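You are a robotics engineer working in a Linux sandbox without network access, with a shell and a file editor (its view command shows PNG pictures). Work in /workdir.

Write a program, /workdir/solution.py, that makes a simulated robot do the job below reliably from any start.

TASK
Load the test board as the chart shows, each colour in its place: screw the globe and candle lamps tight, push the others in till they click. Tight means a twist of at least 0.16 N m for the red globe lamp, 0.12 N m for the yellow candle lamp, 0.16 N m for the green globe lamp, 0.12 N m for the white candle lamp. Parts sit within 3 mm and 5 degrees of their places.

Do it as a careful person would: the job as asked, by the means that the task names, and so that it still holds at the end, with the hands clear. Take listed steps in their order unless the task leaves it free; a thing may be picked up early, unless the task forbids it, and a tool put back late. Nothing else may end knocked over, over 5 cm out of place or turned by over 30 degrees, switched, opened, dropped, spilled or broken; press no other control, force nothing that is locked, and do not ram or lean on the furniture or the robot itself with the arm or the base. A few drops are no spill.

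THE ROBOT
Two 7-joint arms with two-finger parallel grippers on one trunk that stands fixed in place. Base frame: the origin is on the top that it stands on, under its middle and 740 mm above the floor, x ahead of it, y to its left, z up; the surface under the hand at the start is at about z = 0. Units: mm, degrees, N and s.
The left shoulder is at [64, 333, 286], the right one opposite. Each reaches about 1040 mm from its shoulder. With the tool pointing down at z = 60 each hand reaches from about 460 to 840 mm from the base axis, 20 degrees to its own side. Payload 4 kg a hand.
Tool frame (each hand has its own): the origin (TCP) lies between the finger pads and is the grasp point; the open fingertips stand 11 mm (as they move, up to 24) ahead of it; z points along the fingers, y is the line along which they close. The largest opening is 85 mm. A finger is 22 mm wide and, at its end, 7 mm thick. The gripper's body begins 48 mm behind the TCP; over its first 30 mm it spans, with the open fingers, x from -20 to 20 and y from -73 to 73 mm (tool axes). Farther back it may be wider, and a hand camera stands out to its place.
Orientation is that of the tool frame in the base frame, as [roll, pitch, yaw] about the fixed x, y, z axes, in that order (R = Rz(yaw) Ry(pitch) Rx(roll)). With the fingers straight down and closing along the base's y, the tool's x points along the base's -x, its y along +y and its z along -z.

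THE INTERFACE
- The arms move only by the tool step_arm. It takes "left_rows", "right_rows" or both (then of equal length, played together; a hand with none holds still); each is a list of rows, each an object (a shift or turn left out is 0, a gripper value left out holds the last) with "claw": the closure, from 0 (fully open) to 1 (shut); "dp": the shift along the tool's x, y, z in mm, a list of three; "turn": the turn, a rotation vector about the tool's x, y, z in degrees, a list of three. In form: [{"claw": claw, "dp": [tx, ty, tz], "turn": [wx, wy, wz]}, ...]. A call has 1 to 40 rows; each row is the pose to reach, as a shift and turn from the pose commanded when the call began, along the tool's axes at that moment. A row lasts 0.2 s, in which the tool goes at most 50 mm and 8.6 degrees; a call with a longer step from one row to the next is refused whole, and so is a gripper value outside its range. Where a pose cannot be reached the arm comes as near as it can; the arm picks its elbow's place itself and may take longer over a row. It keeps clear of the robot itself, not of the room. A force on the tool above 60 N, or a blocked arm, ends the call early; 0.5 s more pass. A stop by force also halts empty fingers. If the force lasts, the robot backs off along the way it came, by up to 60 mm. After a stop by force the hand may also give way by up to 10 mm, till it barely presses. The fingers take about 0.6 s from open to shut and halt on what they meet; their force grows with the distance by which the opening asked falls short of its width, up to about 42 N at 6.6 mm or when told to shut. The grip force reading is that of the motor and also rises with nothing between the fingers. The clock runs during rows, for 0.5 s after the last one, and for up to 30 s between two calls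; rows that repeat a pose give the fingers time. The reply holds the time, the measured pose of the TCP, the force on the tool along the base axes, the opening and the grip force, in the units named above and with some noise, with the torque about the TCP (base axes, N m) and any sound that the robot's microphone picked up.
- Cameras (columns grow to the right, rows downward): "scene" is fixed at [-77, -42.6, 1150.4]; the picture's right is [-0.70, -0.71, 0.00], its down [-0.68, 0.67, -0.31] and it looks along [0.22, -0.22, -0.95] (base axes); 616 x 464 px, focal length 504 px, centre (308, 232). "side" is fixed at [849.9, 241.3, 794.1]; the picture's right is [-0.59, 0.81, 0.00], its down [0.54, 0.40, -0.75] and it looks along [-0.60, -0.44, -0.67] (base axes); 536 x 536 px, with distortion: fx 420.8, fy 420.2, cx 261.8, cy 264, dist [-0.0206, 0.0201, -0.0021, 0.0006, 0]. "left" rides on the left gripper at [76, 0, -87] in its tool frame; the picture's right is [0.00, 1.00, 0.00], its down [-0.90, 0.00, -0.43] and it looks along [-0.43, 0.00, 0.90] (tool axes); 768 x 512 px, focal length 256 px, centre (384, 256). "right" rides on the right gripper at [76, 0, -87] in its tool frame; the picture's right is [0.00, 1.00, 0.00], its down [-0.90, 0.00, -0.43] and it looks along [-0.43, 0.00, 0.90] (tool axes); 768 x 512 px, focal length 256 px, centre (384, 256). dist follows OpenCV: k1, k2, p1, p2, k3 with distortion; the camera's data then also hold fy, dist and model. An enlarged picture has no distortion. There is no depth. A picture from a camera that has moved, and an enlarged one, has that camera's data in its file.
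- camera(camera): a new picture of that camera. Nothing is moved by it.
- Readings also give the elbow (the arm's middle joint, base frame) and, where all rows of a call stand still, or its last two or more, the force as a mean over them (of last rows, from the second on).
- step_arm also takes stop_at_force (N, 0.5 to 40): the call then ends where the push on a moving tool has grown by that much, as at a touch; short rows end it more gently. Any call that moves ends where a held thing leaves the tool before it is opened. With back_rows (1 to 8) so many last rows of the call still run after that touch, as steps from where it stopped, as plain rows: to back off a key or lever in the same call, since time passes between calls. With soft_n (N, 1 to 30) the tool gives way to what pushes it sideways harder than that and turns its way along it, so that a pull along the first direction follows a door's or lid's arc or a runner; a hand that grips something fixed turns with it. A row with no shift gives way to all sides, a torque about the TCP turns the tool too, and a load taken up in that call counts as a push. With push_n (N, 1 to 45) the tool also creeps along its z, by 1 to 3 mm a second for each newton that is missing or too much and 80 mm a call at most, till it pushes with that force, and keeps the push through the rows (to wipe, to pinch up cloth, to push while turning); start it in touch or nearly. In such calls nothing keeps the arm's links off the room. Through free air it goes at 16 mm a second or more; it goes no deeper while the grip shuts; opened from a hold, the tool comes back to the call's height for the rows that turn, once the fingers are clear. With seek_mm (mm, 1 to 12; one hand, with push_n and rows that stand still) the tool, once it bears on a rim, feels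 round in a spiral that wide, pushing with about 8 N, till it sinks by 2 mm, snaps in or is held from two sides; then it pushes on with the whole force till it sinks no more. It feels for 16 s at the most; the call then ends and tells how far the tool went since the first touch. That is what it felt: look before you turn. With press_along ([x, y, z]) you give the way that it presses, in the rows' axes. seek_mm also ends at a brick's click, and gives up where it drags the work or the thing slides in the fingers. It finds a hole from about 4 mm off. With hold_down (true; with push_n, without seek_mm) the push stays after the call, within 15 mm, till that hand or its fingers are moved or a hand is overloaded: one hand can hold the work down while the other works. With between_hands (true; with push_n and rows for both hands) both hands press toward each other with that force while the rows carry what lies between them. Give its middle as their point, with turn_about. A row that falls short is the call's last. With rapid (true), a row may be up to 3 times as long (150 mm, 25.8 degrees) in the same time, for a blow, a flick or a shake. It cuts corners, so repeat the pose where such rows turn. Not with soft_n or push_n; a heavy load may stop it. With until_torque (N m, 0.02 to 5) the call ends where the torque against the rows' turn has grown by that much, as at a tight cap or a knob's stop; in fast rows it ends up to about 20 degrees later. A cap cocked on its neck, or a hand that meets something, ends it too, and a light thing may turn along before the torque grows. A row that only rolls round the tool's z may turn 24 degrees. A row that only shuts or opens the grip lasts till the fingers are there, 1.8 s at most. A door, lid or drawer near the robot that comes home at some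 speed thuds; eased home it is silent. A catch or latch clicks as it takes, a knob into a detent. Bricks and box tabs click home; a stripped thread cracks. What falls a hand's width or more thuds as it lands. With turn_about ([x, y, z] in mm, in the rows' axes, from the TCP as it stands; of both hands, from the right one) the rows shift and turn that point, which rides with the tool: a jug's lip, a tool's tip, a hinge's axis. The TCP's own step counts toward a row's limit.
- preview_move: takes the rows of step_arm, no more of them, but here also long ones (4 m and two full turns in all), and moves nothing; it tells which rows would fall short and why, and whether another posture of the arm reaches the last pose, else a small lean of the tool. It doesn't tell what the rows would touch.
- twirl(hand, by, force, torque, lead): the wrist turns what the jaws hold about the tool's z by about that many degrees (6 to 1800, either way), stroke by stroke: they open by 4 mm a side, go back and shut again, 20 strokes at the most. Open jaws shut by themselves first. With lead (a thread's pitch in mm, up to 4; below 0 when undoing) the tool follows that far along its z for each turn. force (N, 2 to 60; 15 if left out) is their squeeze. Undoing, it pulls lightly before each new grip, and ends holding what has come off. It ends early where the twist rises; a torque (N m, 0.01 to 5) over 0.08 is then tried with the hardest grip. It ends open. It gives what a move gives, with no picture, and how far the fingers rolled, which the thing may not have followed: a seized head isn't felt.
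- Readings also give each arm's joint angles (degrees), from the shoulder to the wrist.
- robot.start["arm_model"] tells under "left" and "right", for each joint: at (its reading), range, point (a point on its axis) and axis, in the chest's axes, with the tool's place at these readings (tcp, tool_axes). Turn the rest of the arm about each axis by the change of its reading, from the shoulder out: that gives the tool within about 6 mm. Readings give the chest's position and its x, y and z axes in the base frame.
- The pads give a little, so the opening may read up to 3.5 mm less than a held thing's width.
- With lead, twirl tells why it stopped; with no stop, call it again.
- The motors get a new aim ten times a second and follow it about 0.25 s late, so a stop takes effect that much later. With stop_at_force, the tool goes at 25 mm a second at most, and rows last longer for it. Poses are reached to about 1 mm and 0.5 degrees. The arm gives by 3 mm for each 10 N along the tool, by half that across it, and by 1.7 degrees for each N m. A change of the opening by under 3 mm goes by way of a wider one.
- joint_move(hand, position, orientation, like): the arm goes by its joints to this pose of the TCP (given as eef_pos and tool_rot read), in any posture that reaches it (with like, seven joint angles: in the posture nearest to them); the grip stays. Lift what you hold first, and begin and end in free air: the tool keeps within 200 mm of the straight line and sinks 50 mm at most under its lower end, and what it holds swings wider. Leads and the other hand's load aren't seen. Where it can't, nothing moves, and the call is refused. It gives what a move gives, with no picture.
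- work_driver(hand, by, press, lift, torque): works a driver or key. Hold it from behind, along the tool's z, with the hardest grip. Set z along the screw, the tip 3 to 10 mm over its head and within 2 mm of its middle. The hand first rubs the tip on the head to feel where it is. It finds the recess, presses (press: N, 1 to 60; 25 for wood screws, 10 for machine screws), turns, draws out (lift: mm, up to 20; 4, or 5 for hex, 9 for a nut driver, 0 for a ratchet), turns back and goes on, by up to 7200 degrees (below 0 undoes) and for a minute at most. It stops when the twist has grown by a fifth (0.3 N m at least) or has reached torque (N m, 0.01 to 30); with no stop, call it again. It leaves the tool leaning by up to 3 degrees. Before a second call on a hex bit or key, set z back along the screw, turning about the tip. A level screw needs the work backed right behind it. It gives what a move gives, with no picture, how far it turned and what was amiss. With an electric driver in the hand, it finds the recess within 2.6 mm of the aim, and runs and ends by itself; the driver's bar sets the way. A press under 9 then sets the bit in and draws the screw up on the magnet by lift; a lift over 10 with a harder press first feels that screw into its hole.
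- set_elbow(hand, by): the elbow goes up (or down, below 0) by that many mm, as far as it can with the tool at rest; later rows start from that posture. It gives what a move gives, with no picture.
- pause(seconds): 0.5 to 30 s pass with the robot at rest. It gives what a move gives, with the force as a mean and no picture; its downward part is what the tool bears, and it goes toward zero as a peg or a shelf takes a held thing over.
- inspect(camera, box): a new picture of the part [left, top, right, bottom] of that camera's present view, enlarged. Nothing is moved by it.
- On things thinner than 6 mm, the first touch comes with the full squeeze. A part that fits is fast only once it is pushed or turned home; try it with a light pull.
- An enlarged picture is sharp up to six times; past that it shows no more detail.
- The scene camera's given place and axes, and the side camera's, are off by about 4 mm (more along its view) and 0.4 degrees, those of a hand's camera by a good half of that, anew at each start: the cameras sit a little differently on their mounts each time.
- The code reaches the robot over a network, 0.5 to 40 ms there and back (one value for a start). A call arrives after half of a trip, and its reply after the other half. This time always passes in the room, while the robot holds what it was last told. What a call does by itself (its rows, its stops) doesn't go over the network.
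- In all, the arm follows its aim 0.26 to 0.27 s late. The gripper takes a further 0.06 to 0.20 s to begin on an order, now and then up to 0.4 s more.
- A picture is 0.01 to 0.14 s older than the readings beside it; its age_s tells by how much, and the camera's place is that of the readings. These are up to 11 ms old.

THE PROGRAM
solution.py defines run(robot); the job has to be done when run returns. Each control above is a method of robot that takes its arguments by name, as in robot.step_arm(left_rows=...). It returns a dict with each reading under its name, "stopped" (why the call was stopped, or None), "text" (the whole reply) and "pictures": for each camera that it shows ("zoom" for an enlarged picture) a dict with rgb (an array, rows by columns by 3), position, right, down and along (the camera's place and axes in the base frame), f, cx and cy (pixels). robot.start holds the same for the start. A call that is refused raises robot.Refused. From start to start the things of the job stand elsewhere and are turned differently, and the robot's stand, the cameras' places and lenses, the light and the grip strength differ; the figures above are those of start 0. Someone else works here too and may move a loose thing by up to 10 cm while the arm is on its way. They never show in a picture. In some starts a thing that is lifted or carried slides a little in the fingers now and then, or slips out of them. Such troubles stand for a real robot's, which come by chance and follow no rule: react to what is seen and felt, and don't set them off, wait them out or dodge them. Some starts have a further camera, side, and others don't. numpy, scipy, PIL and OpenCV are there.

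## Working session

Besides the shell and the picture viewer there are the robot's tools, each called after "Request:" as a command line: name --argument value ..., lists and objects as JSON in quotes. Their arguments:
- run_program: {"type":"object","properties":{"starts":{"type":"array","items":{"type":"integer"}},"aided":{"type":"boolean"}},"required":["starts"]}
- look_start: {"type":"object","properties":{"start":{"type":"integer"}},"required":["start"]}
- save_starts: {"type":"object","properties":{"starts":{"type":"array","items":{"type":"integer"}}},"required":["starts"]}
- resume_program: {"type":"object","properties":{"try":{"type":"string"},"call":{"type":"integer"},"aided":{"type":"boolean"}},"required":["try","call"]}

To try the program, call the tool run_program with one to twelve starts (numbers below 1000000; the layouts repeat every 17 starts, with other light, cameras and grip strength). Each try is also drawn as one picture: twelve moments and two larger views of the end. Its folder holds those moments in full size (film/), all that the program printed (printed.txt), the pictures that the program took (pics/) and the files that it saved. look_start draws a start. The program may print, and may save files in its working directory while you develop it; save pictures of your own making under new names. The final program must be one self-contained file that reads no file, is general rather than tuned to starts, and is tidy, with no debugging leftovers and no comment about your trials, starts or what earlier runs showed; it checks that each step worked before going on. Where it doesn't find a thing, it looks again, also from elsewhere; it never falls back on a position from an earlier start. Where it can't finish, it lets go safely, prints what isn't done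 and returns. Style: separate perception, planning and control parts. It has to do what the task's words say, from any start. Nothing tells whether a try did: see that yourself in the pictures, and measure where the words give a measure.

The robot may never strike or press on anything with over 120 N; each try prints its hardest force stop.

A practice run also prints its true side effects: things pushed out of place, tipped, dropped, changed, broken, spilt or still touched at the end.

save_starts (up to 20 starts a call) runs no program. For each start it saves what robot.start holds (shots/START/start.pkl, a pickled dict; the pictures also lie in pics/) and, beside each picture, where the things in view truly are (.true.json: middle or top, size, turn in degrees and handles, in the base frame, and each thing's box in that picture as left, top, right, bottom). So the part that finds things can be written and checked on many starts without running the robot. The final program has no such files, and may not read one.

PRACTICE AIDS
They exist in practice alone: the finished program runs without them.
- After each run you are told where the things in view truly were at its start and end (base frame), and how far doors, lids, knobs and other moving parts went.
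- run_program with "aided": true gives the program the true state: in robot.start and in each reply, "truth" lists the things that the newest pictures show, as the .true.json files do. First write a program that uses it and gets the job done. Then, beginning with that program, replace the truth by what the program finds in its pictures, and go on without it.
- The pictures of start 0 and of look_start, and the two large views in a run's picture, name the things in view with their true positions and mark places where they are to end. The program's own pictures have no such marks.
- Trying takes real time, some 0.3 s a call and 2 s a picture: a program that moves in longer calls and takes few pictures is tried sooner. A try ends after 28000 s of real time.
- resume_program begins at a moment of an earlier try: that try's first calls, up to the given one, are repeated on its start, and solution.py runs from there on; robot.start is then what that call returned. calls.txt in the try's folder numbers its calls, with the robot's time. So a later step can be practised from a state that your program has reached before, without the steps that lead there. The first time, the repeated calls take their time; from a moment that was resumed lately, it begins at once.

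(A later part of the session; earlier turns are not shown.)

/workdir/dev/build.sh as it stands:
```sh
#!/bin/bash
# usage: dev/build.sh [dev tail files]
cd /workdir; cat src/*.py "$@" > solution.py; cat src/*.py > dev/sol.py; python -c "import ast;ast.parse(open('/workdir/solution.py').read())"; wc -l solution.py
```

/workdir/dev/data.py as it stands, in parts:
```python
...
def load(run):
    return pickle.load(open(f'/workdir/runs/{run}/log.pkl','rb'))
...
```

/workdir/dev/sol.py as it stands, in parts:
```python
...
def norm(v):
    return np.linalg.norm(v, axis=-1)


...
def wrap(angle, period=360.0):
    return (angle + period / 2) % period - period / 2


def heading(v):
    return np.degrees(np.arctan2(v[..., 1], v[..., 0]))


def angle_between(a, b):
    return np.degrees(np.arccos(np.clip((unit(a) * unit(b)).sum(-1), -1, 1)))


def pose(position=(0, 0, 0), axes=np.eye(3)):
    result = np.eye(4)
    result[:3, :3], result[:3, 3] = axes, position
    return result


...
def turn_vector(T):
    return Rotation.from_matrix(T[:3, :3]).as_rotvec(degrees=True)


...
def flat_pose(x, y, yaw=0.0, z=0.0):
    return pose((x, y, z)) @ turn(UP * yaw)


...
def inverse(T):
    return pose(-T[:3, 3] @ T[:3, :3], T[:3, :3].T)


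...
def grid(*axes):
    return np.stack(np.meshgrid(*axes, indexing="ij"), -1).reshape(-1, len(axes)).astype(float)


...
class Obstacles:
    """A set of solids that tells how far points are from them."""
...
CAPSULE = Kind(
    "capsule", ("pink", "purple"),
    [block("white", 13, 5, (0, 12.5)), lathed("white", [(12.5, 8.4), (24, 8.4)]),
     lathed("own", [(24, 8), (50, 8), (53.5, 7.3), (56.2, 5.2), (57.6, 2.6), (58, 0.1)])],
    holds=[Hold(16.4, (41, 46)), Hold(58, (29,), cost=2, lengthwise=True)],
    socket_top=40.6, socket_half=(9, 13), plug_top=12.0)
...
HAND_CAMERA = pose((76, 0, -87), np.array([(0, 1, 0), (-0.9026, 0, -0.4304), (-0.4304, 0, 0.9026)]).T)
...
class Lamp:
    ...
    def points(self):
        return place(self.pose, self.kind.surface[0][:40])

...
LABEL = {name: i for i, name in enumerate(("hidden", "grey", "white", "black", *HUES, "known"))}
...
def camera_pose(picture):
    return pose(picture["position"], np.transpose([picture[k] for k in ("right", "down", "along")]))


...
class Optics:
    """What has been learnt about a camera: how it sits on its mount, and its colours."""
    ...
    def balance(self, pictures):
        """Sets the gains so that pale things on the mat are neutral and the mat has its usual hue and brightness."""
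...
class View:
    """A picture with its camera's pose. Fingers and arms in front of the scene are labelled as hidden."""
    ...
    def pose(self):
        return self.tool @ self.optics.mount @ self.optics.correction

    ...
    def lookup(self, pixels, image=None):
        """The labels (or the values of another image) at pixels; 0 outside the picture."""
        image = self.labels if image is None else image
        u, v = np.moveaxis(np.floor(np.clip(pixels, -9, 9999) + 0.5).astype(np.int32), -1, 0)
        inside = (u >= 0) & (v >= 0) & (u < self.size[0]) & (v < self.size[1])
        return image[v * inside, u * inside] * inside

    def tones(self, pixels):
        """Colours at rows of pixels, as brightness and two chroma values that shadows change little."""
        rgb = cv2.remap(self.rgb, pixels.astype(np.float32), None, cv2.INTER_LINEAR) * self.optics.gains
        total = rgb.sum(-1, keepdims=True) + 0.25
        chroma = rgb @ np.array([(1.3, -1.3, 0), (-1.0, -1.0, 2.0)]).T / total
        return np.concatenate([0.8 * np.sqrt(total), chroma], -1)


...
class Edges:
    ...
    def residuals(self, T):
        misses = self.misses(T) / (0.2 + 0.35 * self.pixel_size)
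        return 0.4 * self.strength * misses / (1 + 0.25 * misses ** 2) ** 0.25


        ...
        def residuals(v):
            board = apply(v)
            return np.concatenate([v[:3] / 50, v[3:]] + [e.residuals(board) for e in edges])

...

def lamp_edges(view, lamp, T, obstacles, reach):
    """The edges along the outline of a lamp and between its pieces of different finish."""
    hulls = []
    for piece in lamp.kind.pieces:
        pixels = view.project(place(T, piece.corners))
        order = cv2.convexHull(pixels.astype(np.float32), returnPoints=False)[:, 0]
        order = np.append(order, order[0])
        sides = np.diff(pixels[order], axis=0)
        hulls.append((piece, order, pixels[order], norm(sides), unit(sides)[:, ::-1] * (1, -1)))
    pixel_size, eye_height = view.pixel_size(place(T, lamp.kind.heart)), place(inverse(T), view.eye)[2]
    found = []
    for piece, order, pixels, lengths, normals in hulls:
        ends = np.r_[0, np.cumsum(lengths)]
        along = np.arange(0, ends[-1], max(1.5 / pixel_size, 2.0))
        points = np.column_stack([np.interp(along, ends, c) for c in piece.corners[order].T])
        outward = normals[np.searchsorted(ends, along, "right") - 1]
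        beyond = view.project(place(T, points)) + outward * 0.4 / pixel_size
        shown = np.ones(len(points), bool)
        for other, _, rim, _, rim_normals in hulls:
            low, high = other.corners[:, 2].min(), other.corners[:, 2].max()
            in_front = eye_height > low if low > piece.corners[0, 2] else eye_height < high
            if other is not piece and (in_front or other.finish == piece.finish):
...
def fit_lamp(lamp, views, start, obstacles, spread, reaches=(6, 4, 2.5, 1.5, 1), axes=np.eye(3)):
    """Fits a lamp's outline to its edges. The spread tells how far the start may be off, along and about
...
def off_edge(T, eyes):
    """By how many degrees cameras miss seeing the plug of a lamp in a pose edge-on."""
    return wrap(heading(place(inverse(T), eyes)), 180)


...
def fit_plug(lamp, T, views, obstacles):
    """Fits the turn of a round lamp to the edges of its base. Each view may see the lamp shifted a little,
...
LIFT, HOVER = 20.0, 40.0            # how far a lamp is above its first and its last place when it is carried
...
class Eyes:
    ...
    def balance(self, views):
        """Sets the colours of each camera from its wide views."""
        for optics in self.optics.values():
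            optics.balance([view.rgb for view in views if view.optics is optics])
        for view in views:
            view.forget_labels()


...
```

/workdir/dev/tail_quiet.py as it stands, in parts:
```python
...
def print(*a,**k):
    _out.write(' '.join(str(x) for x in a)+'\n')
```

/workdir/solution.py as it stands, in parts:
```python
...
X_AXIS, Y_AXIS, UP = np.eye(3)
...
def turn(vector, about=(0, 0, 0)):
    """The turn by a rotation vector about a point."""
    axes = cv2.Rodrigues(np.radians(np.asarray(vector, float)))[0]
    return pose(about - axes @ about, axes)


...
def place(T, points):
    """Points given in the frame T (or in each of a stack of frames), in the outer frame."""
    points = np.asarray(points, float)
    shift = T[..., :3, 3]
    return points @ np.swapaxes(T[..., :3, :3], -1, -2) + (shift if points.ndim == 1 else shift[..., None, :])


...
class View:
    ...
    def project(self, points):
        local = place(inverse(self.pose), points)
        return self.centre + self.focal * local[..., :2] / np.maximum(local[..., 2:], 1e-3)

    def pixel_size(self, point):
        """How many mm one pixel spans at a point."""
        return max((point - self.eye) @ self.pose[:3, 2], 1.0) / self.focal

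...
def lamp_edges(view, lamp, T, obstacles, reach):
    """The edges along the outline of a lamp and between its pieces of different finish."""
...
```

```bash
cd /workdir; grep -n "HOVER\b.*=" src/*.py | head -3; grep -n "LEANS" src/*.py | head -2; cat > dev/z2.py <<'E'
"in-hand yaw of capsules in run 027 against the true end yaw"
from job import *
import json
END={221:(-160,-90,89),228:(140,90,-90),229:(340,-91,-90),231:(140,-92,-90),234:(40,-92,-90),226:(290,90,87),222:(-60,91,91),223:(40,91,90),224:(290,-86,-89),225:(-60,-86,-89),227:(-160,91,89),230:(-60,91,91)}
ims=[]; out=[]
for s,(y,*yaws) in END.items():
    d=f'/workdir/runs/027_start{s}/pics/'
    fs=sorted(glob.glob(d+'*_zoom.json'),key=lambda f:int(os.path.basename(f).split('_')[0]))
    op=Optics(HAND_CAMERA); op.balance([cv2.imread(f)[:,:,::-1] for f in glob.glob(d+'0[0-3]*_left.png')+glob.glob(d+'0[0-3]*_right.png')])
    for c,yy,ty in zip(('pink','purple'),(y,y-120),yaws):
        L=Lamp(CAPSULE,c); hit=None
        for f in fs:
            p=json.load(open(f)); R=Rotation.from_matrix(camera_pose(p)[:3,:3]).as_matrix(); tool=pose(p['position'],R)@inverse(HAND_CAMERA)
            if norm(tool[:2,3]-(249,yy))<14 and 95<tool[2,3]<135: hit=f,p,tool
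        if not hit: print(s,c,'none'); continue
        f,p,tool=hit; v=View(dict(p,rgb=cv2.imread(f[:-4]+'png')[:,:,::-1].copy()),op,[],tool,16.5)
        T=flat_pose(249,yy,90,28+HOVER); ob=Obstacles([])
        q,S=max((fit_lamp(L,[v],pose(tool[:3,:3]@np.array(sh,float))@T,ob,(2,2,2,1,1,0.01),(3,2,1.5,1,1)) for sh in grid((-3,0,3),(-3,0,3),[0])),key=first)
        P=fit_plug(L,S,[v],ob); P=fit_plug(L,P,[v],ob)
        print(s,c,os.path.basename(f),'q %.2f'%q,'offedge %4.0f'%off_edge(S,v.eye),'sight %.0f'%angle_between(v.eye-S[:3,3],S[:3,2]),'inhand %5.1f'%wrap(heading(P[:3,0])-90,180),'true end %3.0f'%wrap(ty-90,180))
        out.append((s,c,f,p,tool,S,ty,op))
pickle.dump(out,open('/workdir/data/inhand027.pkl','wb'))
E
cd dev; OMP_NUM_THREADS=1 python z2.py
```

```text
src/40_head.py:11:LIFT, HOVER = 20.0, 40.0            # how far a lamp is above its first and its last place when it is carried
src/40_head.py:10:LEANS = (0, *(sign * a for a in (12, 24, 36, 45, 54, 63, 76, 90, 110, 124, 138) for sign in (1, -1)))
src/46_grasps.py:27:    leans = [lean for lean in np.add(hold.leans or LEANS, 180 * face_down(T)) if abs(lean) > 60 or not hold.covers_base]
221 pink 551_zoom.json q 0.72 offedge    1 sight 38 inhand  -0.6 true end   0
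221 purple 646_zoom.json q 0.74 offedge   90 sight 39 inhand  -0.6 true end  -1
228 pink 429_zoom.json q 0.69 offedge  -45 sight 28 inhand   0.3 true end   0
228 purple 464_zoom.json q 0.67 offedge   31 sight 28 inhand   1.0 true end   0
229 pink 652_zoom.json q 0.58 offedge  -43 sight 20 inhand  -0.1 true end  -1
229 purple 497_zoom.json q 0.72 offedge   90 sight 38 inhand  -0.2 true end   0
231 pink 486_zoom.json q 0.61 offedge  -14 sight 28 inhand   4.8 true end  -2
231 purple 450_zoom.json q 0.64 offedge  -88 sight 27 inhand  -0.2 true end   0
234 pink 638_zoom.json q 0.65 offedge   89 sight 39 inhand   0.1 true end  -2
234 purple 673_zoom.json q 0.64 offedge  -45 sight 29 inhand   0.4 true end   0
226 pink 687_zoom.json q 0.62 offedge   42 sight 28 inhand   1.3 true end   0
226 purple 581_zoom.json q 0.76 offedge  -14 sight 37 inhand  -3.0 true end  -3
222 pink none
222 purple 612_zoom.json q 0.61 offedge  -45 sight 28 inhand  -0.7 true end   1
223 pink 503_zoom.json q 0.69 offedge  -48 sight 28 inhand   0.6 true end   1
223 purple 439_zoom.json q 0.58 offedge  -44 sight 28 inhand  -0.9 true end   0
224 pink 530_zoom.json q 0.64 offedge   14 sight 48 inhand   0.1 true end   4
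224 purple 610_zoom.json q 0.85 offedge  -75 sight 48 inhand   0.1 true end   1
225 pink 626_zoom.json q 0.56 offedge  -45 sight 29 inhand  -2.8 true end   4
225 purple 725_zoom.json q 0.74 offedge  -12 sight 28 inhand   0.0 true end   1
227 pink 391_zoom.json q 0.62 offedge  -46 sight 37 inhand  -3.1 true end   1
227 purple 490_zoom.json q 0.77 offedge  -15 sight 28 inhand  -1.2 true end  -1
230 pink 569_zoom.json q 0.65 offedge   44 sight 28 inhand   0.1 true end   1
230 purple 605_zoom.json q 0.65 offedge  -16 sight 48 inhand  -2.1 true end   1
```

```bash
cd /workdir; cat > dev/z3.py <<'E'
import sys,glob,os
run,pic=sys.argv[1],int(sys.argv[2])
d=f'/workdir/runs/{run}/'
fs=[f for f in sorted(glob.glob(d+'pics/*.png'),key=lambda f:int(os.path.basename(f).split('_')[0])) if '/000_' not in f]
calls=[l.split() for l in open(d+'calls.txt')]
pc=[c for c in calls if c[-1] in('camera','inspect')]
k=[int(os.path.basename(f).split('_')[0]) for f in fs].index(pic); n=int(pc[k][0])
print(len(fs),len(pc)); print(' | '.join(' '.join(c) for c in calls[n-8:n+14])); print('call',n)
E
python dev/z3.py 027_start224 530; python dev/z3.py 027_start225 626; ls dev; cat dev/two.sh
```

```text
101 101
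477 705.1 s step_arm | 478 705.9 s step_arm | 479 706.8 s step_arm | 480 708.5 s step_arm | 481 708.6 s inspect | 482 708.8 s preview_move | 483 712.5 s step_arm | 484 712.5 s inspect | 485 713.5 s step_arm | 486 714.3 s step_arm | 487 715.0 s step_arm | 488 715.8 s step_arm | 489 717.2 s step_arm | 490 720.8 s step_arm | 491 722.3 s step_arm | 492 723.8 s step_arm | 493 723.8 s inspect | 494 723.9 s preview_move | 495 728.1 s step_arm | 496 728.1 s preview_move | 497 735.0 s step_arm | 498 735.0 s camera
call 484
107 107
571 784.4 s step_arm | 572 785.6 s step_arm | 573 787.3 s step_arm | 574 787.3 s inspect | 575 787.6 s preview_move | 576 792.9 s step_arm | 577 794.2 s step_arm | 578 794.2 s inspect | 579 795.2 s step_arm | 580 795.9 s step_arm | 581 797.4 s step_arm | 582 800.3 s step_arm | 583 801.2 s step_arm | 584 802.5 s step_arm | 585 802.5 s inspect | 586 802.9 s preview_move | 587 803.9 s step_arm | 588 804.0 s camera | 589 804.0 s inspect | 590 804.2 s preview_move | 591 804.2 s preview_move | 592 806.4 s step_arm
call 578
board0.npy
brief.sh
build.sh
c1.py
c2.py
cl.sh
ctx.sh
data.py
e1.py
ed.py
f1.py
f2.py
g1.py
g2.py
g3.py
g4.py
g5.py
g6.py
g7.py
h1.py
h2.py
h3.py
h4.py
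h5.py
h6.py
h7.py
job.py
k1.py
k2.py
k3.py
k4.py
m1.py
p1.py
p2.py
p3.py
p4.py
p5.py
p6.py
pp.sh
q1.py
q10.py
q11.py
q12.py
q13.py
q14.py
q2.py
q3.py
q4.py
q5.py
q6.py
q7.py
q8.py
q9.py
s1.py
sol.py
sol_old.py
t1.py
t2.py
t3.py
t4.py
tail_drop.py
tail_flip.py
tail_log.py
tail_probe.py
tail_quiet.py
tail_survey.py
tail_topple.py
tail_yaw.py
tr.py
two.sh
undefined.py
v1.py
v2.py
v3.py
vw.py
xlib.py
y1.py
y2.py
y3.py
z1.py
z2.py
z3.py
#!/bin/bash
cd /workdir; dev/build.sh >/dev/null; cd dev; export OMP_NUM_THREADS=1 OPENBLAS_NUM_THREADS=1
s=$1; shift; a=(); b=(); i=0; for x in "$@"; do if ((i%2)); then b+=($x); else a+=($x); fi; i=$((i+1)); done
python $s "${a[@]}" > ../v/o1.txt 2>&1 & python $s "${b[@]}" > ../v/o2.txt 2>&1; wait; cat ../v/o1.txt ../v/o2.txt
```

```bash
cd /workdir; cat > dev/probe_a.py <<'E'
import numpy as np
from scipy.spatial.transform import Rotation as R
def run(robot):
    st=dict(robot.start)
    side=min(('left','right'),key=lambda s:st[s+'_eef_pos'][2])
    def Rm(): return R.from_euler('xyz',st[side+'_tool_rot'],degrees=True).as_matrix()
    def show(tag):
        o=robot.camera(camera=side)
        t=[t for t in o['truth'] if t['name'].startswith('pink')]
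        print(tag,[(x['centre'],x['yaw'],x.get('tilt')) for x in t],st[side+'_eef_pos'],st[side+'_tool_rot'],st[side+'_contact_force'],st[side+'_width'],st.get('heard'))
    def step(rows,**k):
        st.pop('heard',None); o=robot.step_arm(**{side+'_rows':rows},**k); st.update(o); return o['stopped']
    def down(d): return (-Rm()[2]*d).tolist()
    show('start')
    for i in range(8):
        s=step([{'dp':down(2.5)}],stop_at_force=4); show(f'down {i}')
        if s: break
    step([{}]*4,push_n=14,press_along=down(1)); show('press')
    step([{'claw':1-28.4/85}]); show('open')
    step([{'dp':down(-20*k)} for k in (1,2,3,4)]); show('up')
    robot.pause(seconds=20); show('later')
E
cp dev/probe_a.py solution.py
```

```text
(no output)
```

Request:
resume_program --try "027_start224" --call 488 --aided true

```text
start 224: the program ran to its end; ended at 744 s after 17 calls; force stops 0; side effects: none; picture: runs/028_start224/film.png
truly, at the start (base frame, mm): blue spot lamp middle [379.0, -273.0, 24.0], turned 33.0 degrees; orange spot lamp middle [117.0, 431.0, 24.0], turned -100.0 degrees; pink capsule lamp middle [47.0, -165.0, 29.0], turned -159.0 degrees; purple capsule lamp middle [195.0, 421.0, 29.0], turned -162.0 degrees; red globe lamp middle [157.0, -92.0, 44.0], turned -92.0 degrees; yellow candle lamp middle [171.0, 518.0, 47.0], turned -105.0 degrees; green globe lamp middle [271.0, 442.0, 22.0], turned 148.0 degrees; white candle lamp middle [143.0, -239.0, 47.0], turned -97.0 degrees; black tube lamp middle [426.0, 208.0, 51.0], turned 14.0 degrees; teal tube lamp middle [429.0, -115.0, 51.0], turned 117.0 degrees; loading chart middle [575.0, 120.0, 133.0], turned -94.0 degrees; lamp carrier middle [310.0, -115.0, 13.0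], turned -90.0 degrees; lamp carrier middle [338.0, 541.0, 13.0], turned -101.0 degrees; parts crate middle [620.0, -260.0, 45.0], turned -92.0 degrees
truly, at the end (base frame, mm): blue spot lamp middle [379.0, -273.0, 24.0], turned 33.0 degrees; orange spot lamp middle [117.0, 431.0, 24.0], turned -100.0 degrees; pink capsule lamp middle [249.0, 290.0, 58.0], turned -87.0 degrees; purple capsule lamp middle [195.0, 421.0, 29.0], turned -162.0 degrees; red globe lamp middle [325.0, 326.0, 72.0], turned -107.0 degrees; yellow candle lamp middle [325.0, 242.0, 75.0], turned -100.0 degrees; green globe lamp middle [325.0, 158.0, 72.0], turned -118.0 degrees; white candle lamp middle [325.0, 74.0, 75.0], turned -59.0 degrees; black tube lamp middle [426.0, 208.0, 51.0], turned 14.0 degrees; teal tube lamp middle [429.0, -115.0, 51.0], turned 117.0 degrees; lamp carrier middle [338.0, 541.0, 13.0], turned -101.0 degrees; loading chart middle [575.0, 120.0, 133.0], turned -94.0 degrees; lamp carrier middle [310.0, -115.0, 13.0], turned -90.0 degrees
start [([248.0, 290.0, 74.0], -85.0, 0)] [249.4, 286.0, 96.4] [179.4, 23.8, -75.1] [-0.4, 0.6, 0.1] 16.3 None
down 0 [([249.0, 289.0, 71.0], -85.0, 0)] [250.7, 285.3, 93.6] [179.5, 23.8, -75.0] [0.1, 0.0, -1.0] 16.3 None
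down 1 [([249.0, 289.0, 69.0], -85.0, 0)] [250.4, 285.3, 91.3] [179.5, 23.8, -75.1] [-0.3, 0.3, -0.1] 16.3 None
down 2 [([249.0, 290.0, 67.0], -85.0, 0)] [250.2, 285.6, 90.1] [179.5, 23.9, -75.1] [-0.3, 0.2, 1.7] 16.3 None
down 3 [([249.0, 290.0, 66.0], -85.0, 0)] [249.9, 285.5, 89.1] [179.8, 24.0, -75.1] [1.5, 1.3, -2.7] 16.3 None
press [([249.0, 290.0, 58.0], -85.0, 0)] [250.0, 285.5, 81.0] [179.8, 24.0, -75.1] [1.2, 0.7, 2.7] 16.3 None
open [([249.0, 290.0, 58.0], -87.0, 0)] [250.0, 285.1, 79.3] [179.8, 24.0, -75.1] [0.4, 0.2, -0.1] 28.6 None
up [([249.0, 290.0, 58.0], -87.0, 0)] [251.3, 284.3, 159.3] [179.9, 23.9, -75.1] [-0.5, -0.1, 0.2] 28.6 None
later [([249.0, 290.0, 58.0], -87.0, 0)] [251.3, 284.3, 159.3] [179.9, 23.9, -75.1] [-0.5, -0.1, 0.2] 28.6 None
```

```bash
cd /workdir; dev/build.sh; md5sum solution.py bak/solution_1520.py; cat > dev/z4.py <<'E'
"in-hand pictures with the outline at the true end yaw"
from job import *
out=pickle.load(open('/workdir/data/inhand027.pkl','rb')); ims=[]
for s,c,f,p,tool,S,ty,op in out:
    if (s,c) not in [(224,'pink'),(225,'pink'),(231,'pink'),(226,'purple')]: continue
    L=Lamp(CAPSULE,c); v=View(dict(p,rgb=cv2.imread(f[:-4]+'png')[:,:,::-1].copy()),op,[],tool,16.5); ob=Obstacles([])
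    row=[]
    for k,T in enumerate((S,S,S@turn(UP*wrap(ty-heading(S[:3,0]),180)))):
        px=v.project(place(S,UP*11)); z=300/(26/v.pixel_size(S[:3,3])); M=np.array([[z,0,150-z*px[0]],[0,z,150-z*px[1]]]); a=cv2.warpAffine(v.rgb,M,(300,300),flags=cv2.INTER_CUBIC)
        if k:
            e=lamp_edges(v,L,T,ob,1.0)
            for q,w,r in zip(e.found,e.strength,v.project(place(T,e.points))):
                cv2.circle(a,tuple(map(int,(r-px)*z+150)),2,(255,0,255),-1); cv2.circle(a,tuple(map(int,(q-px)*z+150)),1,(255,255,0) if w>.3 else (255,0,0),-1)
        row.append(a)
    ims.append(np.vstack(row)); print(s,c,ty)
cv2.imwrite('/workdir/v/a.png',np.hstack(ims)[:,:,::-1])
E
cd dev; OMP_NUM_THREADS=1 python z4.py
```

```text
2592 solution.py
295dfa210eab1ea34d963245d33069d1  solution.py
295dfa210eab1ea34d963245d33069d1  bak/solution_1520.py
231 pink -92
226 purple 87
224 pink -86
225 pink -86
```

View /workdir/v/a.png

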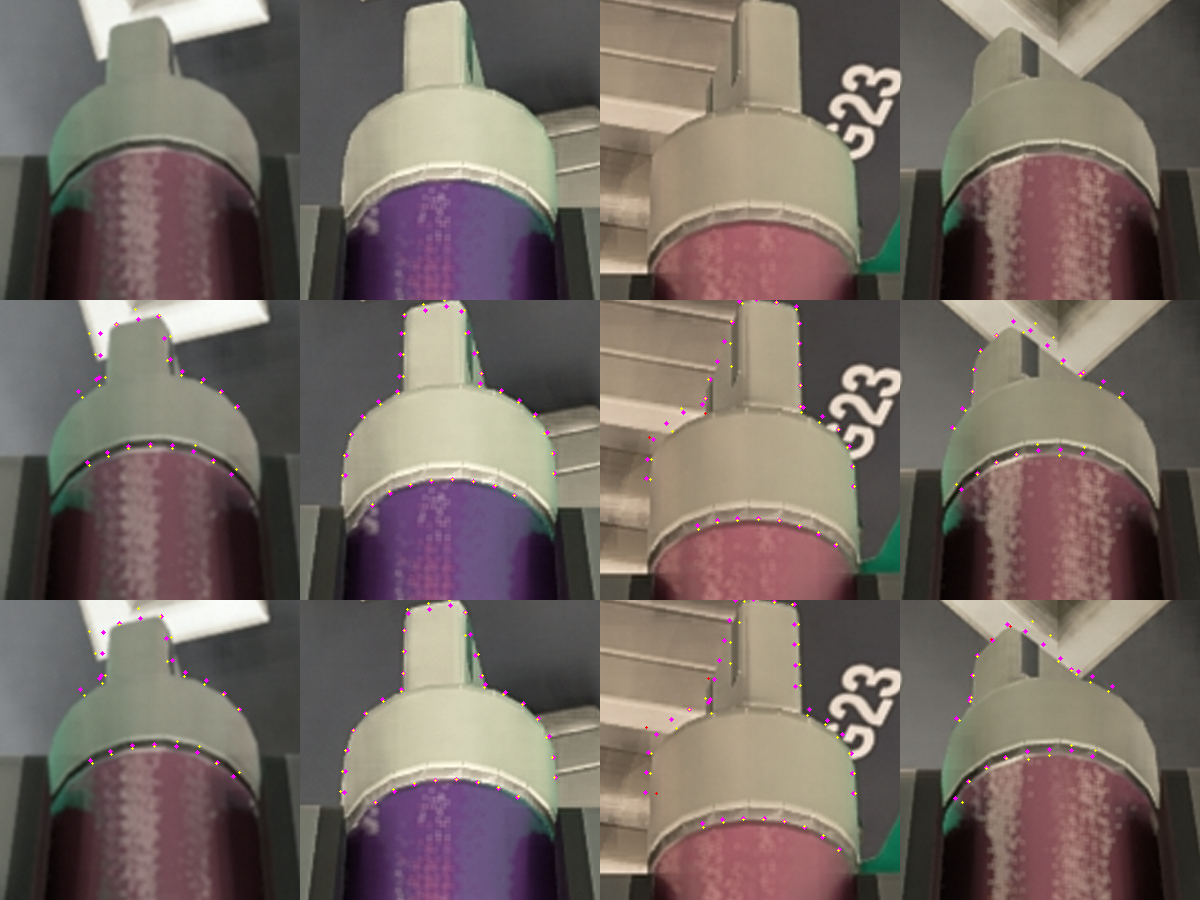

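```bash
cd /workdir; cat > dev/z5.py <<'E'
"yaw from the first in-hand picture against the true end yaw"
from job import *
import json
out=pickle.load(open('/workdir/data/inhand027.pkl','rb')); res=[]; ims=[]
for s,c,f,p,tool2,S2,ty,op in out:
    fs=sorted(glob.glob(os.path.dirname(f)+'/*_zoom.json'),key=lambda f:int(os.path.basename(f).split('_')[0])); f1=fs[fs.index(f)-1]
    p=json.load(open(f1)); tool=pose(p['position'],Rotation.from_matrix(camera_pose(p)[:3,:3]).as_matrix())@inverse(HAND_CAMERA)
    L=Lamp(CAPSULE,c); v=View(dict(p,rgb=cv2.imread(f1[:-4]+'png')[:,:,::-1].copy()),op,[],tool,16.5); ob=Obstacles([])
    T=tool@inverse(tool2)@S2
    q,S=fit_lamp(L,[v],T,ob,(1,1,1,1,1,0.01),(2,1.5,1,1),axes=T[:3,:3])
    P=fit_plug(L,S,[v],ob); d=turn_vector(inverse(S)@P)[2]
    e=lamp_edges(v,L,P,ob,1.0); k=e.points[:,2]<12
    mat=np.mean(v.lookup(v.project(place(P,e.points[k]))+e.normals[k]*1.2/e.pixel_size)==LABEL['mat'])
    print(s,c.ljust(6),'q %.2f'%q,'offedge %4.0f'%off_edge(S,v.eye),'sight %.0f'%angle_between(v.eye-S[:3,3],S[:3,2]),'mat %.1f n %d'%(mat,k.sum()),'inhand %5.1f'%d,'true end %3.0f'%wrap(ty-90,180))
    res.append((s,c,v,S,wrap(ty-90,180)))
    px=v.project(place(S,UP*11)); z=210/(26/v.pixel_size(S[:3,3])); M=np.array([[z,0,105-z*px[0]],[0,z,105-z*px[1]]]); a=cv2.warpAffine(v.rgb,M,(210,210),flags=cv2.INTER_CUBIC)
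    for q,w,r in zip(e.found,e.strength,v.project(place(P,e.points))):
        cv2.circle(a,tuple(map(int,(r-px)*z+105)),1,(255,0,255),-1)
    cv2.putText(a,f'{s} {d:.1f}/{wrap(ty-90,180):.0f}',(2,205),0,0.5,(255,255,0),1); ims.append(a)
while len(ims)%6: ims.append(ims[0]*0)
cv2.imwrite('/workdir/v/a.png',np.vstack([np.hstack(ims[i:i+6]) for i in range(0,len(ims),6)])[:,:,::-1])
pickle.dump(res,open('/workdir/data/inhand027b.pkl','wb'))
E
cd dev; OMP_NUM_THREADS=1 python z5.py
```

```text
221 pink   q 0.86 offedge    0 sight 38 mat 1.0 n 10 inhand  -0.3 true end   0
221 purple q 0.69 offedge   90 sight 39 mat 1.0 n 14 inhand  -0.3 true end  -1
228 pink   q 0.59 offedge  -44 sight 28 mat 1.0 n 8 inhand   0.1 true end   0
228 purple q 0.64 offedge   31 sight 28 mat 1.0 n 8 inhand   0.4 true end   0
229 pink   q 0.65 offedge  -43 sight 20 mat 1.0 n 6 inhand  -1.0 true end  -1
229 purple q 0.71 offedge   89 sight 38 mat 1.0 n 14 inhand  -0.2 true end   0
231 pink   q 0.57 offedge  -14 sight 28 mat 1.0 n 8 inhand  -2.5 true end  -2
231 purple q 0.17 offedge  -89 sight 27 mat 0.0 n 11 inhand  -0.0 true end   0
234 pink   q 0.61 offedge   89 sight 39 mat 1.0 n 14 inhand  -0.0 true end  -2
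234 purple q 0.62 offedge  -45 sight 29 mat 0.0 n 8 inhand   0.1 true end   0
226 pink   q 0.56 offedge   42 sight 29 mat 0.0 n 8 inhand   0.2 true end   0
226 purple q 0.82 offedge  -14 sight 37 mat 1.0 n 10 inhand  -0.6 true end  -3
222 purple q 0.77 offedge  -44 sight 28 mat 1.0 n 9 inhand  -0.0 true end   1
223 pink   q 0.62 offedge  -48 sight 28 mat 1.0 n 8 inhand   0.4 true end   1
223 purple q 0.69 offedge  -44 sight 28 mat 1.0 n 9 inhand  -0.1 true end   0
224 pink   q 0.65 offedge   14 sight 47 mat 1.0 n 14 inhand   1.1 true end   4
224 purple q 0.78 offedge  -75 sight 48 mat 1.0 n 17 inhand  -0.2 true end   1
225 pink   q 0.83 offedge  -45 sight 29 mat 1.0 n 9 inhand   0.9 true end   4
225 purple q 0.80 offedge  -12 sight 29 mat 1.0 n 8 inhand  -0.5 true end   1
227 pink   q 0.62 offedge  -46 sight 37 mat 1.0 n 12 inhand  -1.3 true end   1
227 purple q 0.76 offedge  -15 sight 28 mat 1.0 n 8 inhand  -1.5 true end  -1
230 pink   q 0.82 offedge   43 sight 28 mat 1.0 n 9 inhand   0.6 true end   1
230 purple q 0.82 offedge  -17 sight 48 mat 1.0 n 14 inhand  -1.2 true end   1
```

View /workdir/v/a.png

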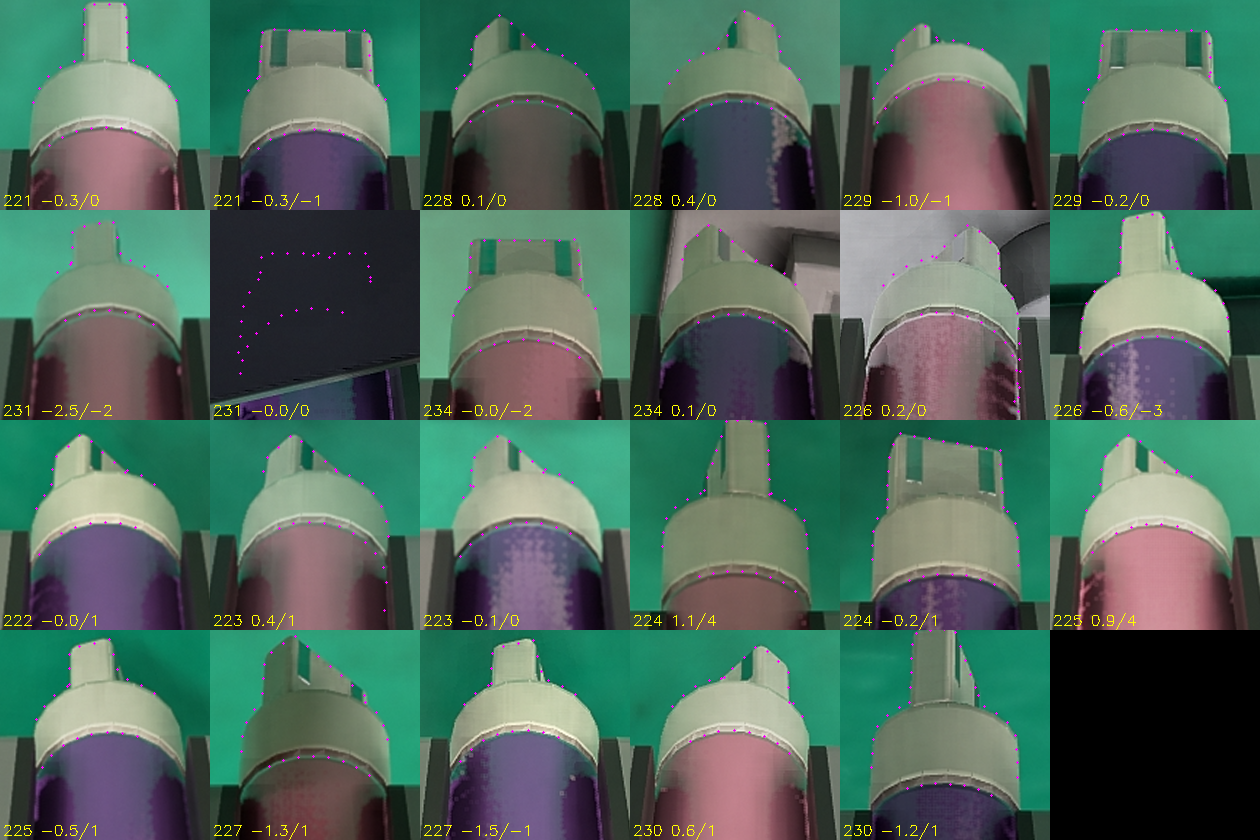

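```bash
cd /workdir; cat > dev/z6.py <<'E'
from job import *
ST={221:(102,55),228:(42,20),229:(158,-92),231:(-144,164),234:(-42,54),226:(29,-169),222:(-108,95),223:(77,49),224:(-159,-162),225:(109,-120),227:(27,110),230:(42,-5)}
res=pickle.load(open('/workdir/data/inhand027b.pkl','rb'))
for s,c,v,S,end in res:
    b=wrap(ST[s][c=='purple']-heading(S[:3,0]),180)
    print(s,c.ljust(6),'offedge %4.0f'%off_edge(S,v.eye),'lean %2.0f'%angle_between(v.tool[:3,2],-UP),'tilt %.0f'%angle_between(S[:3,2],UP),'bench (true-believed) %5.1f'%b,'end %3.0f'%end,'later %5.1f'%(end-b))
E
cd dev; OMP_NUM_THREADS=1 python z6.py
```

```text
221 pink   offedge    0 lean 12 tilt 0 bench (true-believed)   0.4 end   0 later  -0.4
221 purple offedge   90 lean 12 tilt 1 bench (true-believed)  -1.7 end  -1 later   0.7
228 pink   offedge  -44 lean  0 tilt 1 bench (true-believed)   0.3 end   0 later  -0.3
228 purple offedge   31 lean  0 tilt 1 bench (true-believed)   0.1 end   0 later  -0.1
229 pink   offedge  -43 lean 12 tilt 1 bench (true-believed)  -0.9 end  -1 later  -0.1
229 purple offedge   89 lean 12 tilt 1 bench (true-believed)   0.5 end   0 later  -0.5
231 pink   offedge  -14 lean  0 tilt 1 bench (true-believed)  -0.9 end  -2 later  -1.1
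231 purple offedge  -89 lean  1 tilt 1 bench (true-believed)  -0.6 end   0 later   0.6
234 pink   offedge   89 lean 12 tilt 1 bench (true-believed)  -1.7 end  -2 later  -0.3
234 purple offedge  -45 lean  0 tilt 1 bench (true-believed)  -0.0 end   0 later   0.0
226 pink   offedge   42 lean  0 tilt 1 bench (true-believed)   0.5 end   0 later  -0.5
226 purple offedge  -14 lean 12 tilt 0 bench (true-believed)  -0.3 end  -3 later  -2.7
222 purple offedge  -44 lean  0 tilt 1 bench (true-believed)   0.4 end   1 later   0.6
223 pink   offedge  -48 lean  0 tilt 1 bench (true-believed)   0.2 end   1 later   0.8
223 purple offedge  -44 lean  0 tilt 1 bench (true-believed)  -0.8 end   0 later   0.8
224 pink   offedge   14 lean 24 tilt 1 bench (true-believed)  -0.2 end   4 later   4.2
224 purple offedge  -75 lean 24 tilt 1 bench (true-believed)   0.4 end   1 later   0.6
225 pink   offedge  -45 lean  0 tilt 0 bench (true-believed)   4.3 end   4 later  -0.3
225 purple offedge  -12 lean  0 tilt 1 bench (true-believed)   0.6 end   1 later   0.4
227 pink   offedge  -46 lean 12 tilt 1 bench (true-believed)   0.7 end   1 later   0.3
227 purple offedge  -15 lean  0 tilt 1 bench (true-believed)  -0.7 end  -1 later  -0.3
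230 pink   offedge   43 lean  0 tilt 1 bench (true-believed)   0.6 end   1 later   0.4
230 purple offedge  -17 lean 24 tilt 1 bench (true-believed)  -0.4 end   1 later   1.4
```

```bash
cd /workdir; cat > dev/z7.py <<'E'
from job import *
import inspect as I
src=I.getsource(sol.lamp_edges).replace('max(1.5 / pixel_size, 2.0)','max(0.4 / pixel_size, 2.0)').replace('def lamp_edges','def dense_edges'); exec(src,vars(sol)); dense=sol.dense_edges
res=pickle.load(open('/workdir/data/inhand027b.pkl','rb')); ob=Obstacles([]); ims=[]
def fit(L,v,T):
    x=np.zeros(4); ax=v.tool[:3,:3]
    P=lambda x: pose(0.7*x[1:])@T@turn(UP*10*x[0])
    for reach in (1,1,.8,.6):
        e=dense(v,L,P(x),ob,reach)
        if not e: return T,None
        k=(e.points[:,2]<23)&(v.lookup(e.found+e.normals*0.8/e.pixel_size)==LABEL['mat'])
        x=least_squares(lambda x:np.r_[x,e.residuals(P(x))[k]],x,max_nfev=8).x
    return P(x),(e,k)
for s,c,v,S,end in res:
    L=Lamp(CAPSULE,c); P,ek=fit(L,v,S); d=turn_vector(inverse(S)@P)[2]
    print(s,c.ljust(6),'offedge %4.0f'%off_edge(S,v.eye),'fit %5.1f'%d,'end %3.0f'%end,'diff %5.1f'%(d-end),ek and ek[1].sum(),(P[:3,3]-S[:3,3])@v.tool[:3,:3])
    if (s,c) in [(224,'pink'),(225,'pink'),(226,'purple'),(230,'purple'),(227,'pink'),(221,'pink')]:
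        e,k=ek; px=v.project(place(S,UP*9)); z=420/(21/v.pixel_size(S[:3,3])); M=np.array([[z,0,210-z*px[0]],[0,z,210-z*px[1]]]); a=cv2.warpAffine(v.rgb,M,(420,420),flags=cv2.INTER_CUBIC)
        for q,r in zip(e.found[k],v.project(place(P,e.points[k]))):
            cv2.circle(a,tuple(map(int,(r-px)*z+210)),1,(255,0,255),-1); cv2.circle(a,tuple(map(int,(q-px)*z+210)),1,(255,255,0),-1)
        cv2.putText(a,f'{s} {d:.1f}/{end:.0f}',(2,412),0,0.6,(255,255,0),1); ims.append(a)
cv2.imwrite('/workdir/v/a.png',np.vstack([np.hstack(ims[i:i+3]) for i in range(0,len(ims),3)])[:,:,::-1])
E
cd dev; OMP_NUM_THREADS=1 python z7.py
```

```text
221 pink   offedge    0 fit  -0.4 end   0 diff  -0.4 76 [-0.1 -0.  -0.1]
221 purple offedge   90 fit  -1.4 end  -1 diff  -0.4 70 [ 0.1 -0.  -0.1]
228 pink   offedge  -44 fit   0.1 end   0 diff   0.1 60 [-0. -0. -0.]
228 purple offedge   31 fit   0.8 end   0 diff   0.8 58 [-0.1 -0.1 -0. ]
229 pink   offedge  -43 fit  -1.5 end  -1 diff  -0.5 43 [-0.1 -0.  -0. ]
229 purple offedge   89 fit  -0.5 end   0 diff  -0.5 75 [ 0.1  0.  -0.1]
231 pink   offedge  -14 fit  -3.4 end  -2 diff  -1.4 51 [-0.3 -0.1 -0.1]
231 purple offedge  -89 fit  -0.0 end   0 diff  -0.0 0 [0. 0. 0.]
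234 pink   offedge   89 fit  -1.2 end  -2 diff   0.8 76 [ 0.1 -0.  -0.1]
234 purple offedge  -45 fit   0.0 end   0 diff   0.0 0 [0. 0. 0.]
226 pink   offedge   42 fit  -0.0 end   0 diff  -0.0 0 [0. 0. 0.]
226 purple offedge  -14 fit  -0.3 end  -3 diff   2.7 78 [ 0.  -0.  -0.1]
222 purple offedge  -44 fit  -1.0 end   1 diff  -2.0 57 [ 0. -0.  0.]
223 pink   offedge  -48 fit  -0.7 end   1 diff  -1.7 56 [ 0.  -0.   0.1]
223 purple offedge  -44 fit  -1.5 end   0 diff  -1.5 50 [-0. -0. -0.]
224 pink   offedge   14 fit   1.2 end   4 diff  -2.8 93 [-0.2 -0.  -0.2]
224 purple offedge  -75 fit  -0.8 end   1 diff  -1.8 100 [ 0.1  0.  -0.1]
225 pink   offedge  -45 fit   3.1 end   4 diff  -0.9 53 [-0.  0. -0.]
225 purple offedge  -12 fit  -1.0 end   1 diff  -2.0 55 [ 0.  -0.1 -0. ]
227 pink   offedge  -46 fit   0.0 end   1 diff  -1.0 78 [ 0.  0. -0.]
227 purple offedge  -15 fit  -2.1 end  -1 diff  -1.1 54 [ 0.  -0.1  0. ]
230 pink   offedge   43 fit   0.6 end   1 diff  -0.4 56 [-0.1  0.1 -0. ]
230 purple offedge  -17 fit  -1.1 end   1 diff  -2.1 99 [-0.   0.  -0.2]
```

View /workdir/v/a.png

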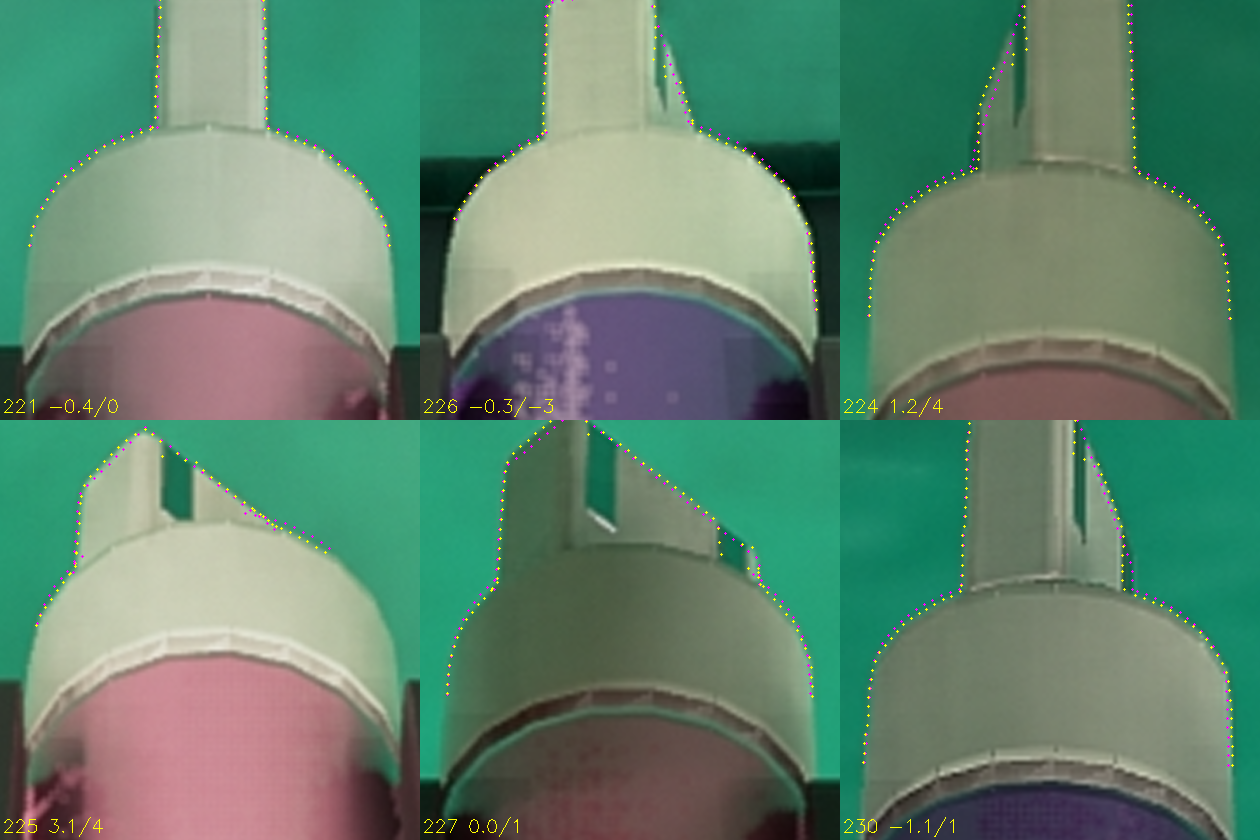

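```bash
cd /workdir; cat > dev/z8.py <<'E'
from job import *
import inspect as I
src=I.getsource(sol.lamp_edges).replace('max(1.5 / pixel_size, 2.0)','max(0.4 / pixel_size, 2.0)').replace('def lamp_edges','def dense_edges'); exec(src,vars(sol)); dense=sol.dense_edges
res=pickle.load(open('/workdir/data/inhand027b.pkl','rb')); out=pickle.load(open('/workdir/data/inhand027.pkl','rb')); ob=Obstacles([]); ims=[]
def fit1(L,v,T):
    x=np.zeros(4); P=lambda x: pose(0.7*x[1:])@T@turn(UP*10*x[0])
    for reach in (1,1,.8,.6):
        e=dense(v,L,P(x),ob,reach)
        if not e: return T
        k=(e.points[:,2]<23)&(v.lookup(e.found+e.normals*0.8/e.pixel_size)==LABEL['mat'])
        x=least_squares(lambda x:np.r_[x,e.residuals(P(x))[k]],x,max_nfev=8).x
    return pose(0.7*x[1:])@T
def contrast(v,e,T,shifts):
    px=v.project(place(T,e.points))[None]+shifts[:,None]
    d=e.normals*0.9
    return np.tanh(norm(v.tones(px+d)-v.tones(px-d))/0.08)
def scan(L,v,T):
    ps=v.pixel_size(T[:3,3]); shifts=grid(np.arange(-.15,.16,.075),np.arange(-1.5,1.6,.1))/ps; yaws=np.arange(-10,10.1,.5); sc=[]
    for y in yaws:
        S=T@turn(UP*y); e=dense(v,L,S,ob,0.1); c=contrast(v,e,S,shifts); k=e.points[:,2]<26
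        sc.append(((c[:,k]-0.4).sum(1)-0.5*(shifts[:,0]*ps/0.1)**2-0.5*(shifts[:,1]*ps/0.7)**2).max())
    sc=ndimage.gaussian_filter1d(sc,1.5,mode='nearest'); return yaws,sc
for (s,c,v1,S1,end),(_,_,f,p,tool,S2,ty,op) in zip(res,out):
    L=Lamp(CAPSULE,c); v=View(dict(p,rgb=cv2.imread(f[:-4]+'png')[:,:,::-1].copy()),op,[],tool,16.5)
    held=inverse(v1.tool)@(fit1(L,v1,S1) if (s,c)!=(231,'purple') else v1.tool@inverse(tool)@S2)
    y1,sc1=scan(L,v1,v1.tool@held); T=tool@held; T=T@turn(UP*-wrap(heading(T[:3,0])-90,180))
    y,sc=scan(L,v,T); b=y[sc.argmax()]
    print(s,c.ljust(6),'offedge %4.0f'%off_edge(T,v.eye),'first %5.1f'%y1[sc1.argmax()],'second %5.1f'%b,'end %3.0f'%end,'diff %5.1f'%(b-end),'gain %.1f'%(sc.max()-sc[20]),'top %.0f'%sc.max())
E
cd dev; OMP_NUM_THREADS=1 python z8.py
```

```text
221 pink   offedge    0 first   0.0 second   0.0 end   0 diff   0.0 gain 0.0 top 46
221 purple offedge   90 first  -1.5 second   0.0 end  -1 diff   1.0 gain 0.0 top 45
228 pink   offedge  -44 first   0.5 second  -0.5 end   0 diff  -0.5 gain 0.0 top 41
228 purple offedge   31 first   3.5 second   3.5 end   0 diff   3.5 gain 1.0 top 37
229 pink   offedge  -43 first  -5.0 second  -5.5 end  -1 diff  -4.5 gain 5.9 top 26
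229 purple offedge   89 first  -1.5 second   2.5 end   0 diff   2.5 gain 0.9 top 45
231 pink   offedge  -14 first  -3.5 second  -4.5 end  -2 diff  -2.5 gain 5.5 top 31
231 purple offedge  -88 first   4.0 second   0.0 end   0 diff   0.0 gain 0.0 top 41
234 pink   offedge   89 first  -1.0 second  -0.5 end  -2 diff   1.5 gain 0.2 top 42
234 purple offedge  -45 first   0.0 second  -2.0 end   0 diff  -2.0 gain 1.0 top 36
226 pink   offedge   42 first   2.5 second   1.0 end   0 diff   1.0 gain 0.2 top 43
226 purple offedge  -14 first   0.0 second  -3.0 end  -3 diff   0.0 gain 5.5 top 55
222 purple offedge  -44 first  -0.5 second  -1.0 end   1 diff  -2.0 gain 0.4 top 39
223 pink   offedge  -48 first  -2.0 second  -1.5 end   1 diff  -2.5 gain 0.3 top 38
223 purple offedge  -44 first  -1.0 second  -5.0 end   0 diff  -5.0 gain 3.3 top 24
224 pink   offedge   14 first   0.5 second   1.0 end   4 diff  -3.0 gain 0.7 top 45
224 purple offedge  -75 first   1.5 second  -2.0 end   1 diff  -3.0 gain 1.3 top 70
225 pink   offedge  -45 first   4.5 second   4.5 end   4 diff   0.5 gain 2.0 top 29
225 purple offedge  -12 first  -0.5 second  -1.0 end   1 diff  -2.0 gain 1.0 top 34
227 pink   offedge  -46 first   1.0 second   0.5 end   1 diff  -0.5 gain 0.1 top 35
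227 purple offedge  -15 first  -2.0 second  -2.5 end  -1 diff  -1.5 gain 1.5 top 37
230 pink   offedge   43 first   1.5 second   4.5 end   1 diff   3.5 gain 2.7 top 42
230 purple offedge  -17 first  -1.5 second  -2.0 end   1 diff  -3.0 gain 4.5 top 44
```

```bash
cd /workdir; cat > dev/probe_b.py <<'E'
import numpy as np
def run(robot):
    st=dict(robot.start)
    side=min(('left','right'),key=lambda s:st[s+'_eef_pos'][2])
    o=robot.camera(camera=side)
    print([t for t in o['truth'] if t['name'].startswith('pink')],st[side+'_eef_pos'],st[side+'_tool_rot'],st[side+'_joint angles'],st[side+'_width'])
E
cp dev/probe_b.py solution.py
```

```text
(no output)
```

Request:
resume_program --try "027_start224" --call 484 --aided true

```text
start 224: the program ran to its end; ended at 713 s after 1 calls; force stops 0; side effects: life lamp pink is still touched; picture: runs/029_start224/film.png
truly, at the start (base frame, mm): blue spot lamp middle [379.0, -273.0, 24.0], turned 33.0 degrees; orange spot lamp middle [117.0, 431.0, 24.0], turned -100.0 degrees; pink capsule lamp middle [47.0, -165.0, 29.0], turned -159.0 degrees; purple capsule lamp middle [195.0, 421.0, 29.0], turned -162.0 degrees; red globe lamp middle [157.0, -92.0, 44.0], turned -92.0 degrees; yellow candle lamp middle [171.0, 518.0, 47.0], turned -105.0 degrees; green globe lamp middle [271.0, 442.0, 22.0], turned 148.0 degrees; white candle lamp middle [143.0, -239.0, 47.0], turned -97.0 degrees; black tube lamp middle [426.0, 208.0, 51.0], turned 14.0 degrees; teal tube lamp middle [429.0, -115.0, 51.0], turned 117.0 degrees; loading chart middle [575.0, 120.0, 133.0], turned -94.0 degrees; lamp carrier middle [310.0, -115.0, 13.0], turned -90.0 degrees; lamp carrier middle [338.0,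 541.0, 13.0], turned -101.0 degrees; parts crate middle [620.0, -260.0, 45.0], turned -92.0 degrees
truly, at the end (base frame, mm): blue spot lamp middle [379.0, -273.0, 24.0], turned 33.0 degrees; orange spot lamp middle [117.0, 431.0, 24.0], turned -100.0 degrees; pink capsule lamp middle [248.0, 293.0, 97.0], turned -91.0 degrees; purple capsule lamp middle [195.0, 421.0, 29.0], turned -162.0 degrees; red globe lamp middle [325.0, 326.0, 72.0], turned -107.0 degrees; yellow candle lamp middle [325.0, 242.0, 75.0], turned -100.0 degrees; green globe lamp middle [325.0, 158.0, 72.0], turned -118.0 degrees; white candle lamp middle [325.0, 74.0, 75.0], turned -59.0 degrees; black tube lamp middle [426.0, 208.0, 51.0], turned 14.0 degrees; teal tube lamp middle [429.0, -115.0, 51.0], turned 117.0 degrees; lamp carrier middle [338.0, 541.0, 13.0], turned -101.0 degrees; loading chart middle [575.0, 120.0, 133.0], turned -94.0 degrees; lamp carrier middle [310.0, -115.0, 13.0], turned -90.0 degrees
[{'name': 'pink capsule lamp', 'centre': [248.0, 293.0, 97.0], 'size': [17.0, 17.0, 58.0], 'yaw': -91.0, 'tilt': 0, 'foot_top_z': [68.0, 126.0]}] [249.5, 288.6, 119.8] [179.8, 24.1, -75.3] [29.3, 19.3, -8.3, 134.4, 23.0, 48.6, 19.0] 16.3
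```

```bash
cd /workdir; dev/build.sh
```

```text
2592 solution.py
```

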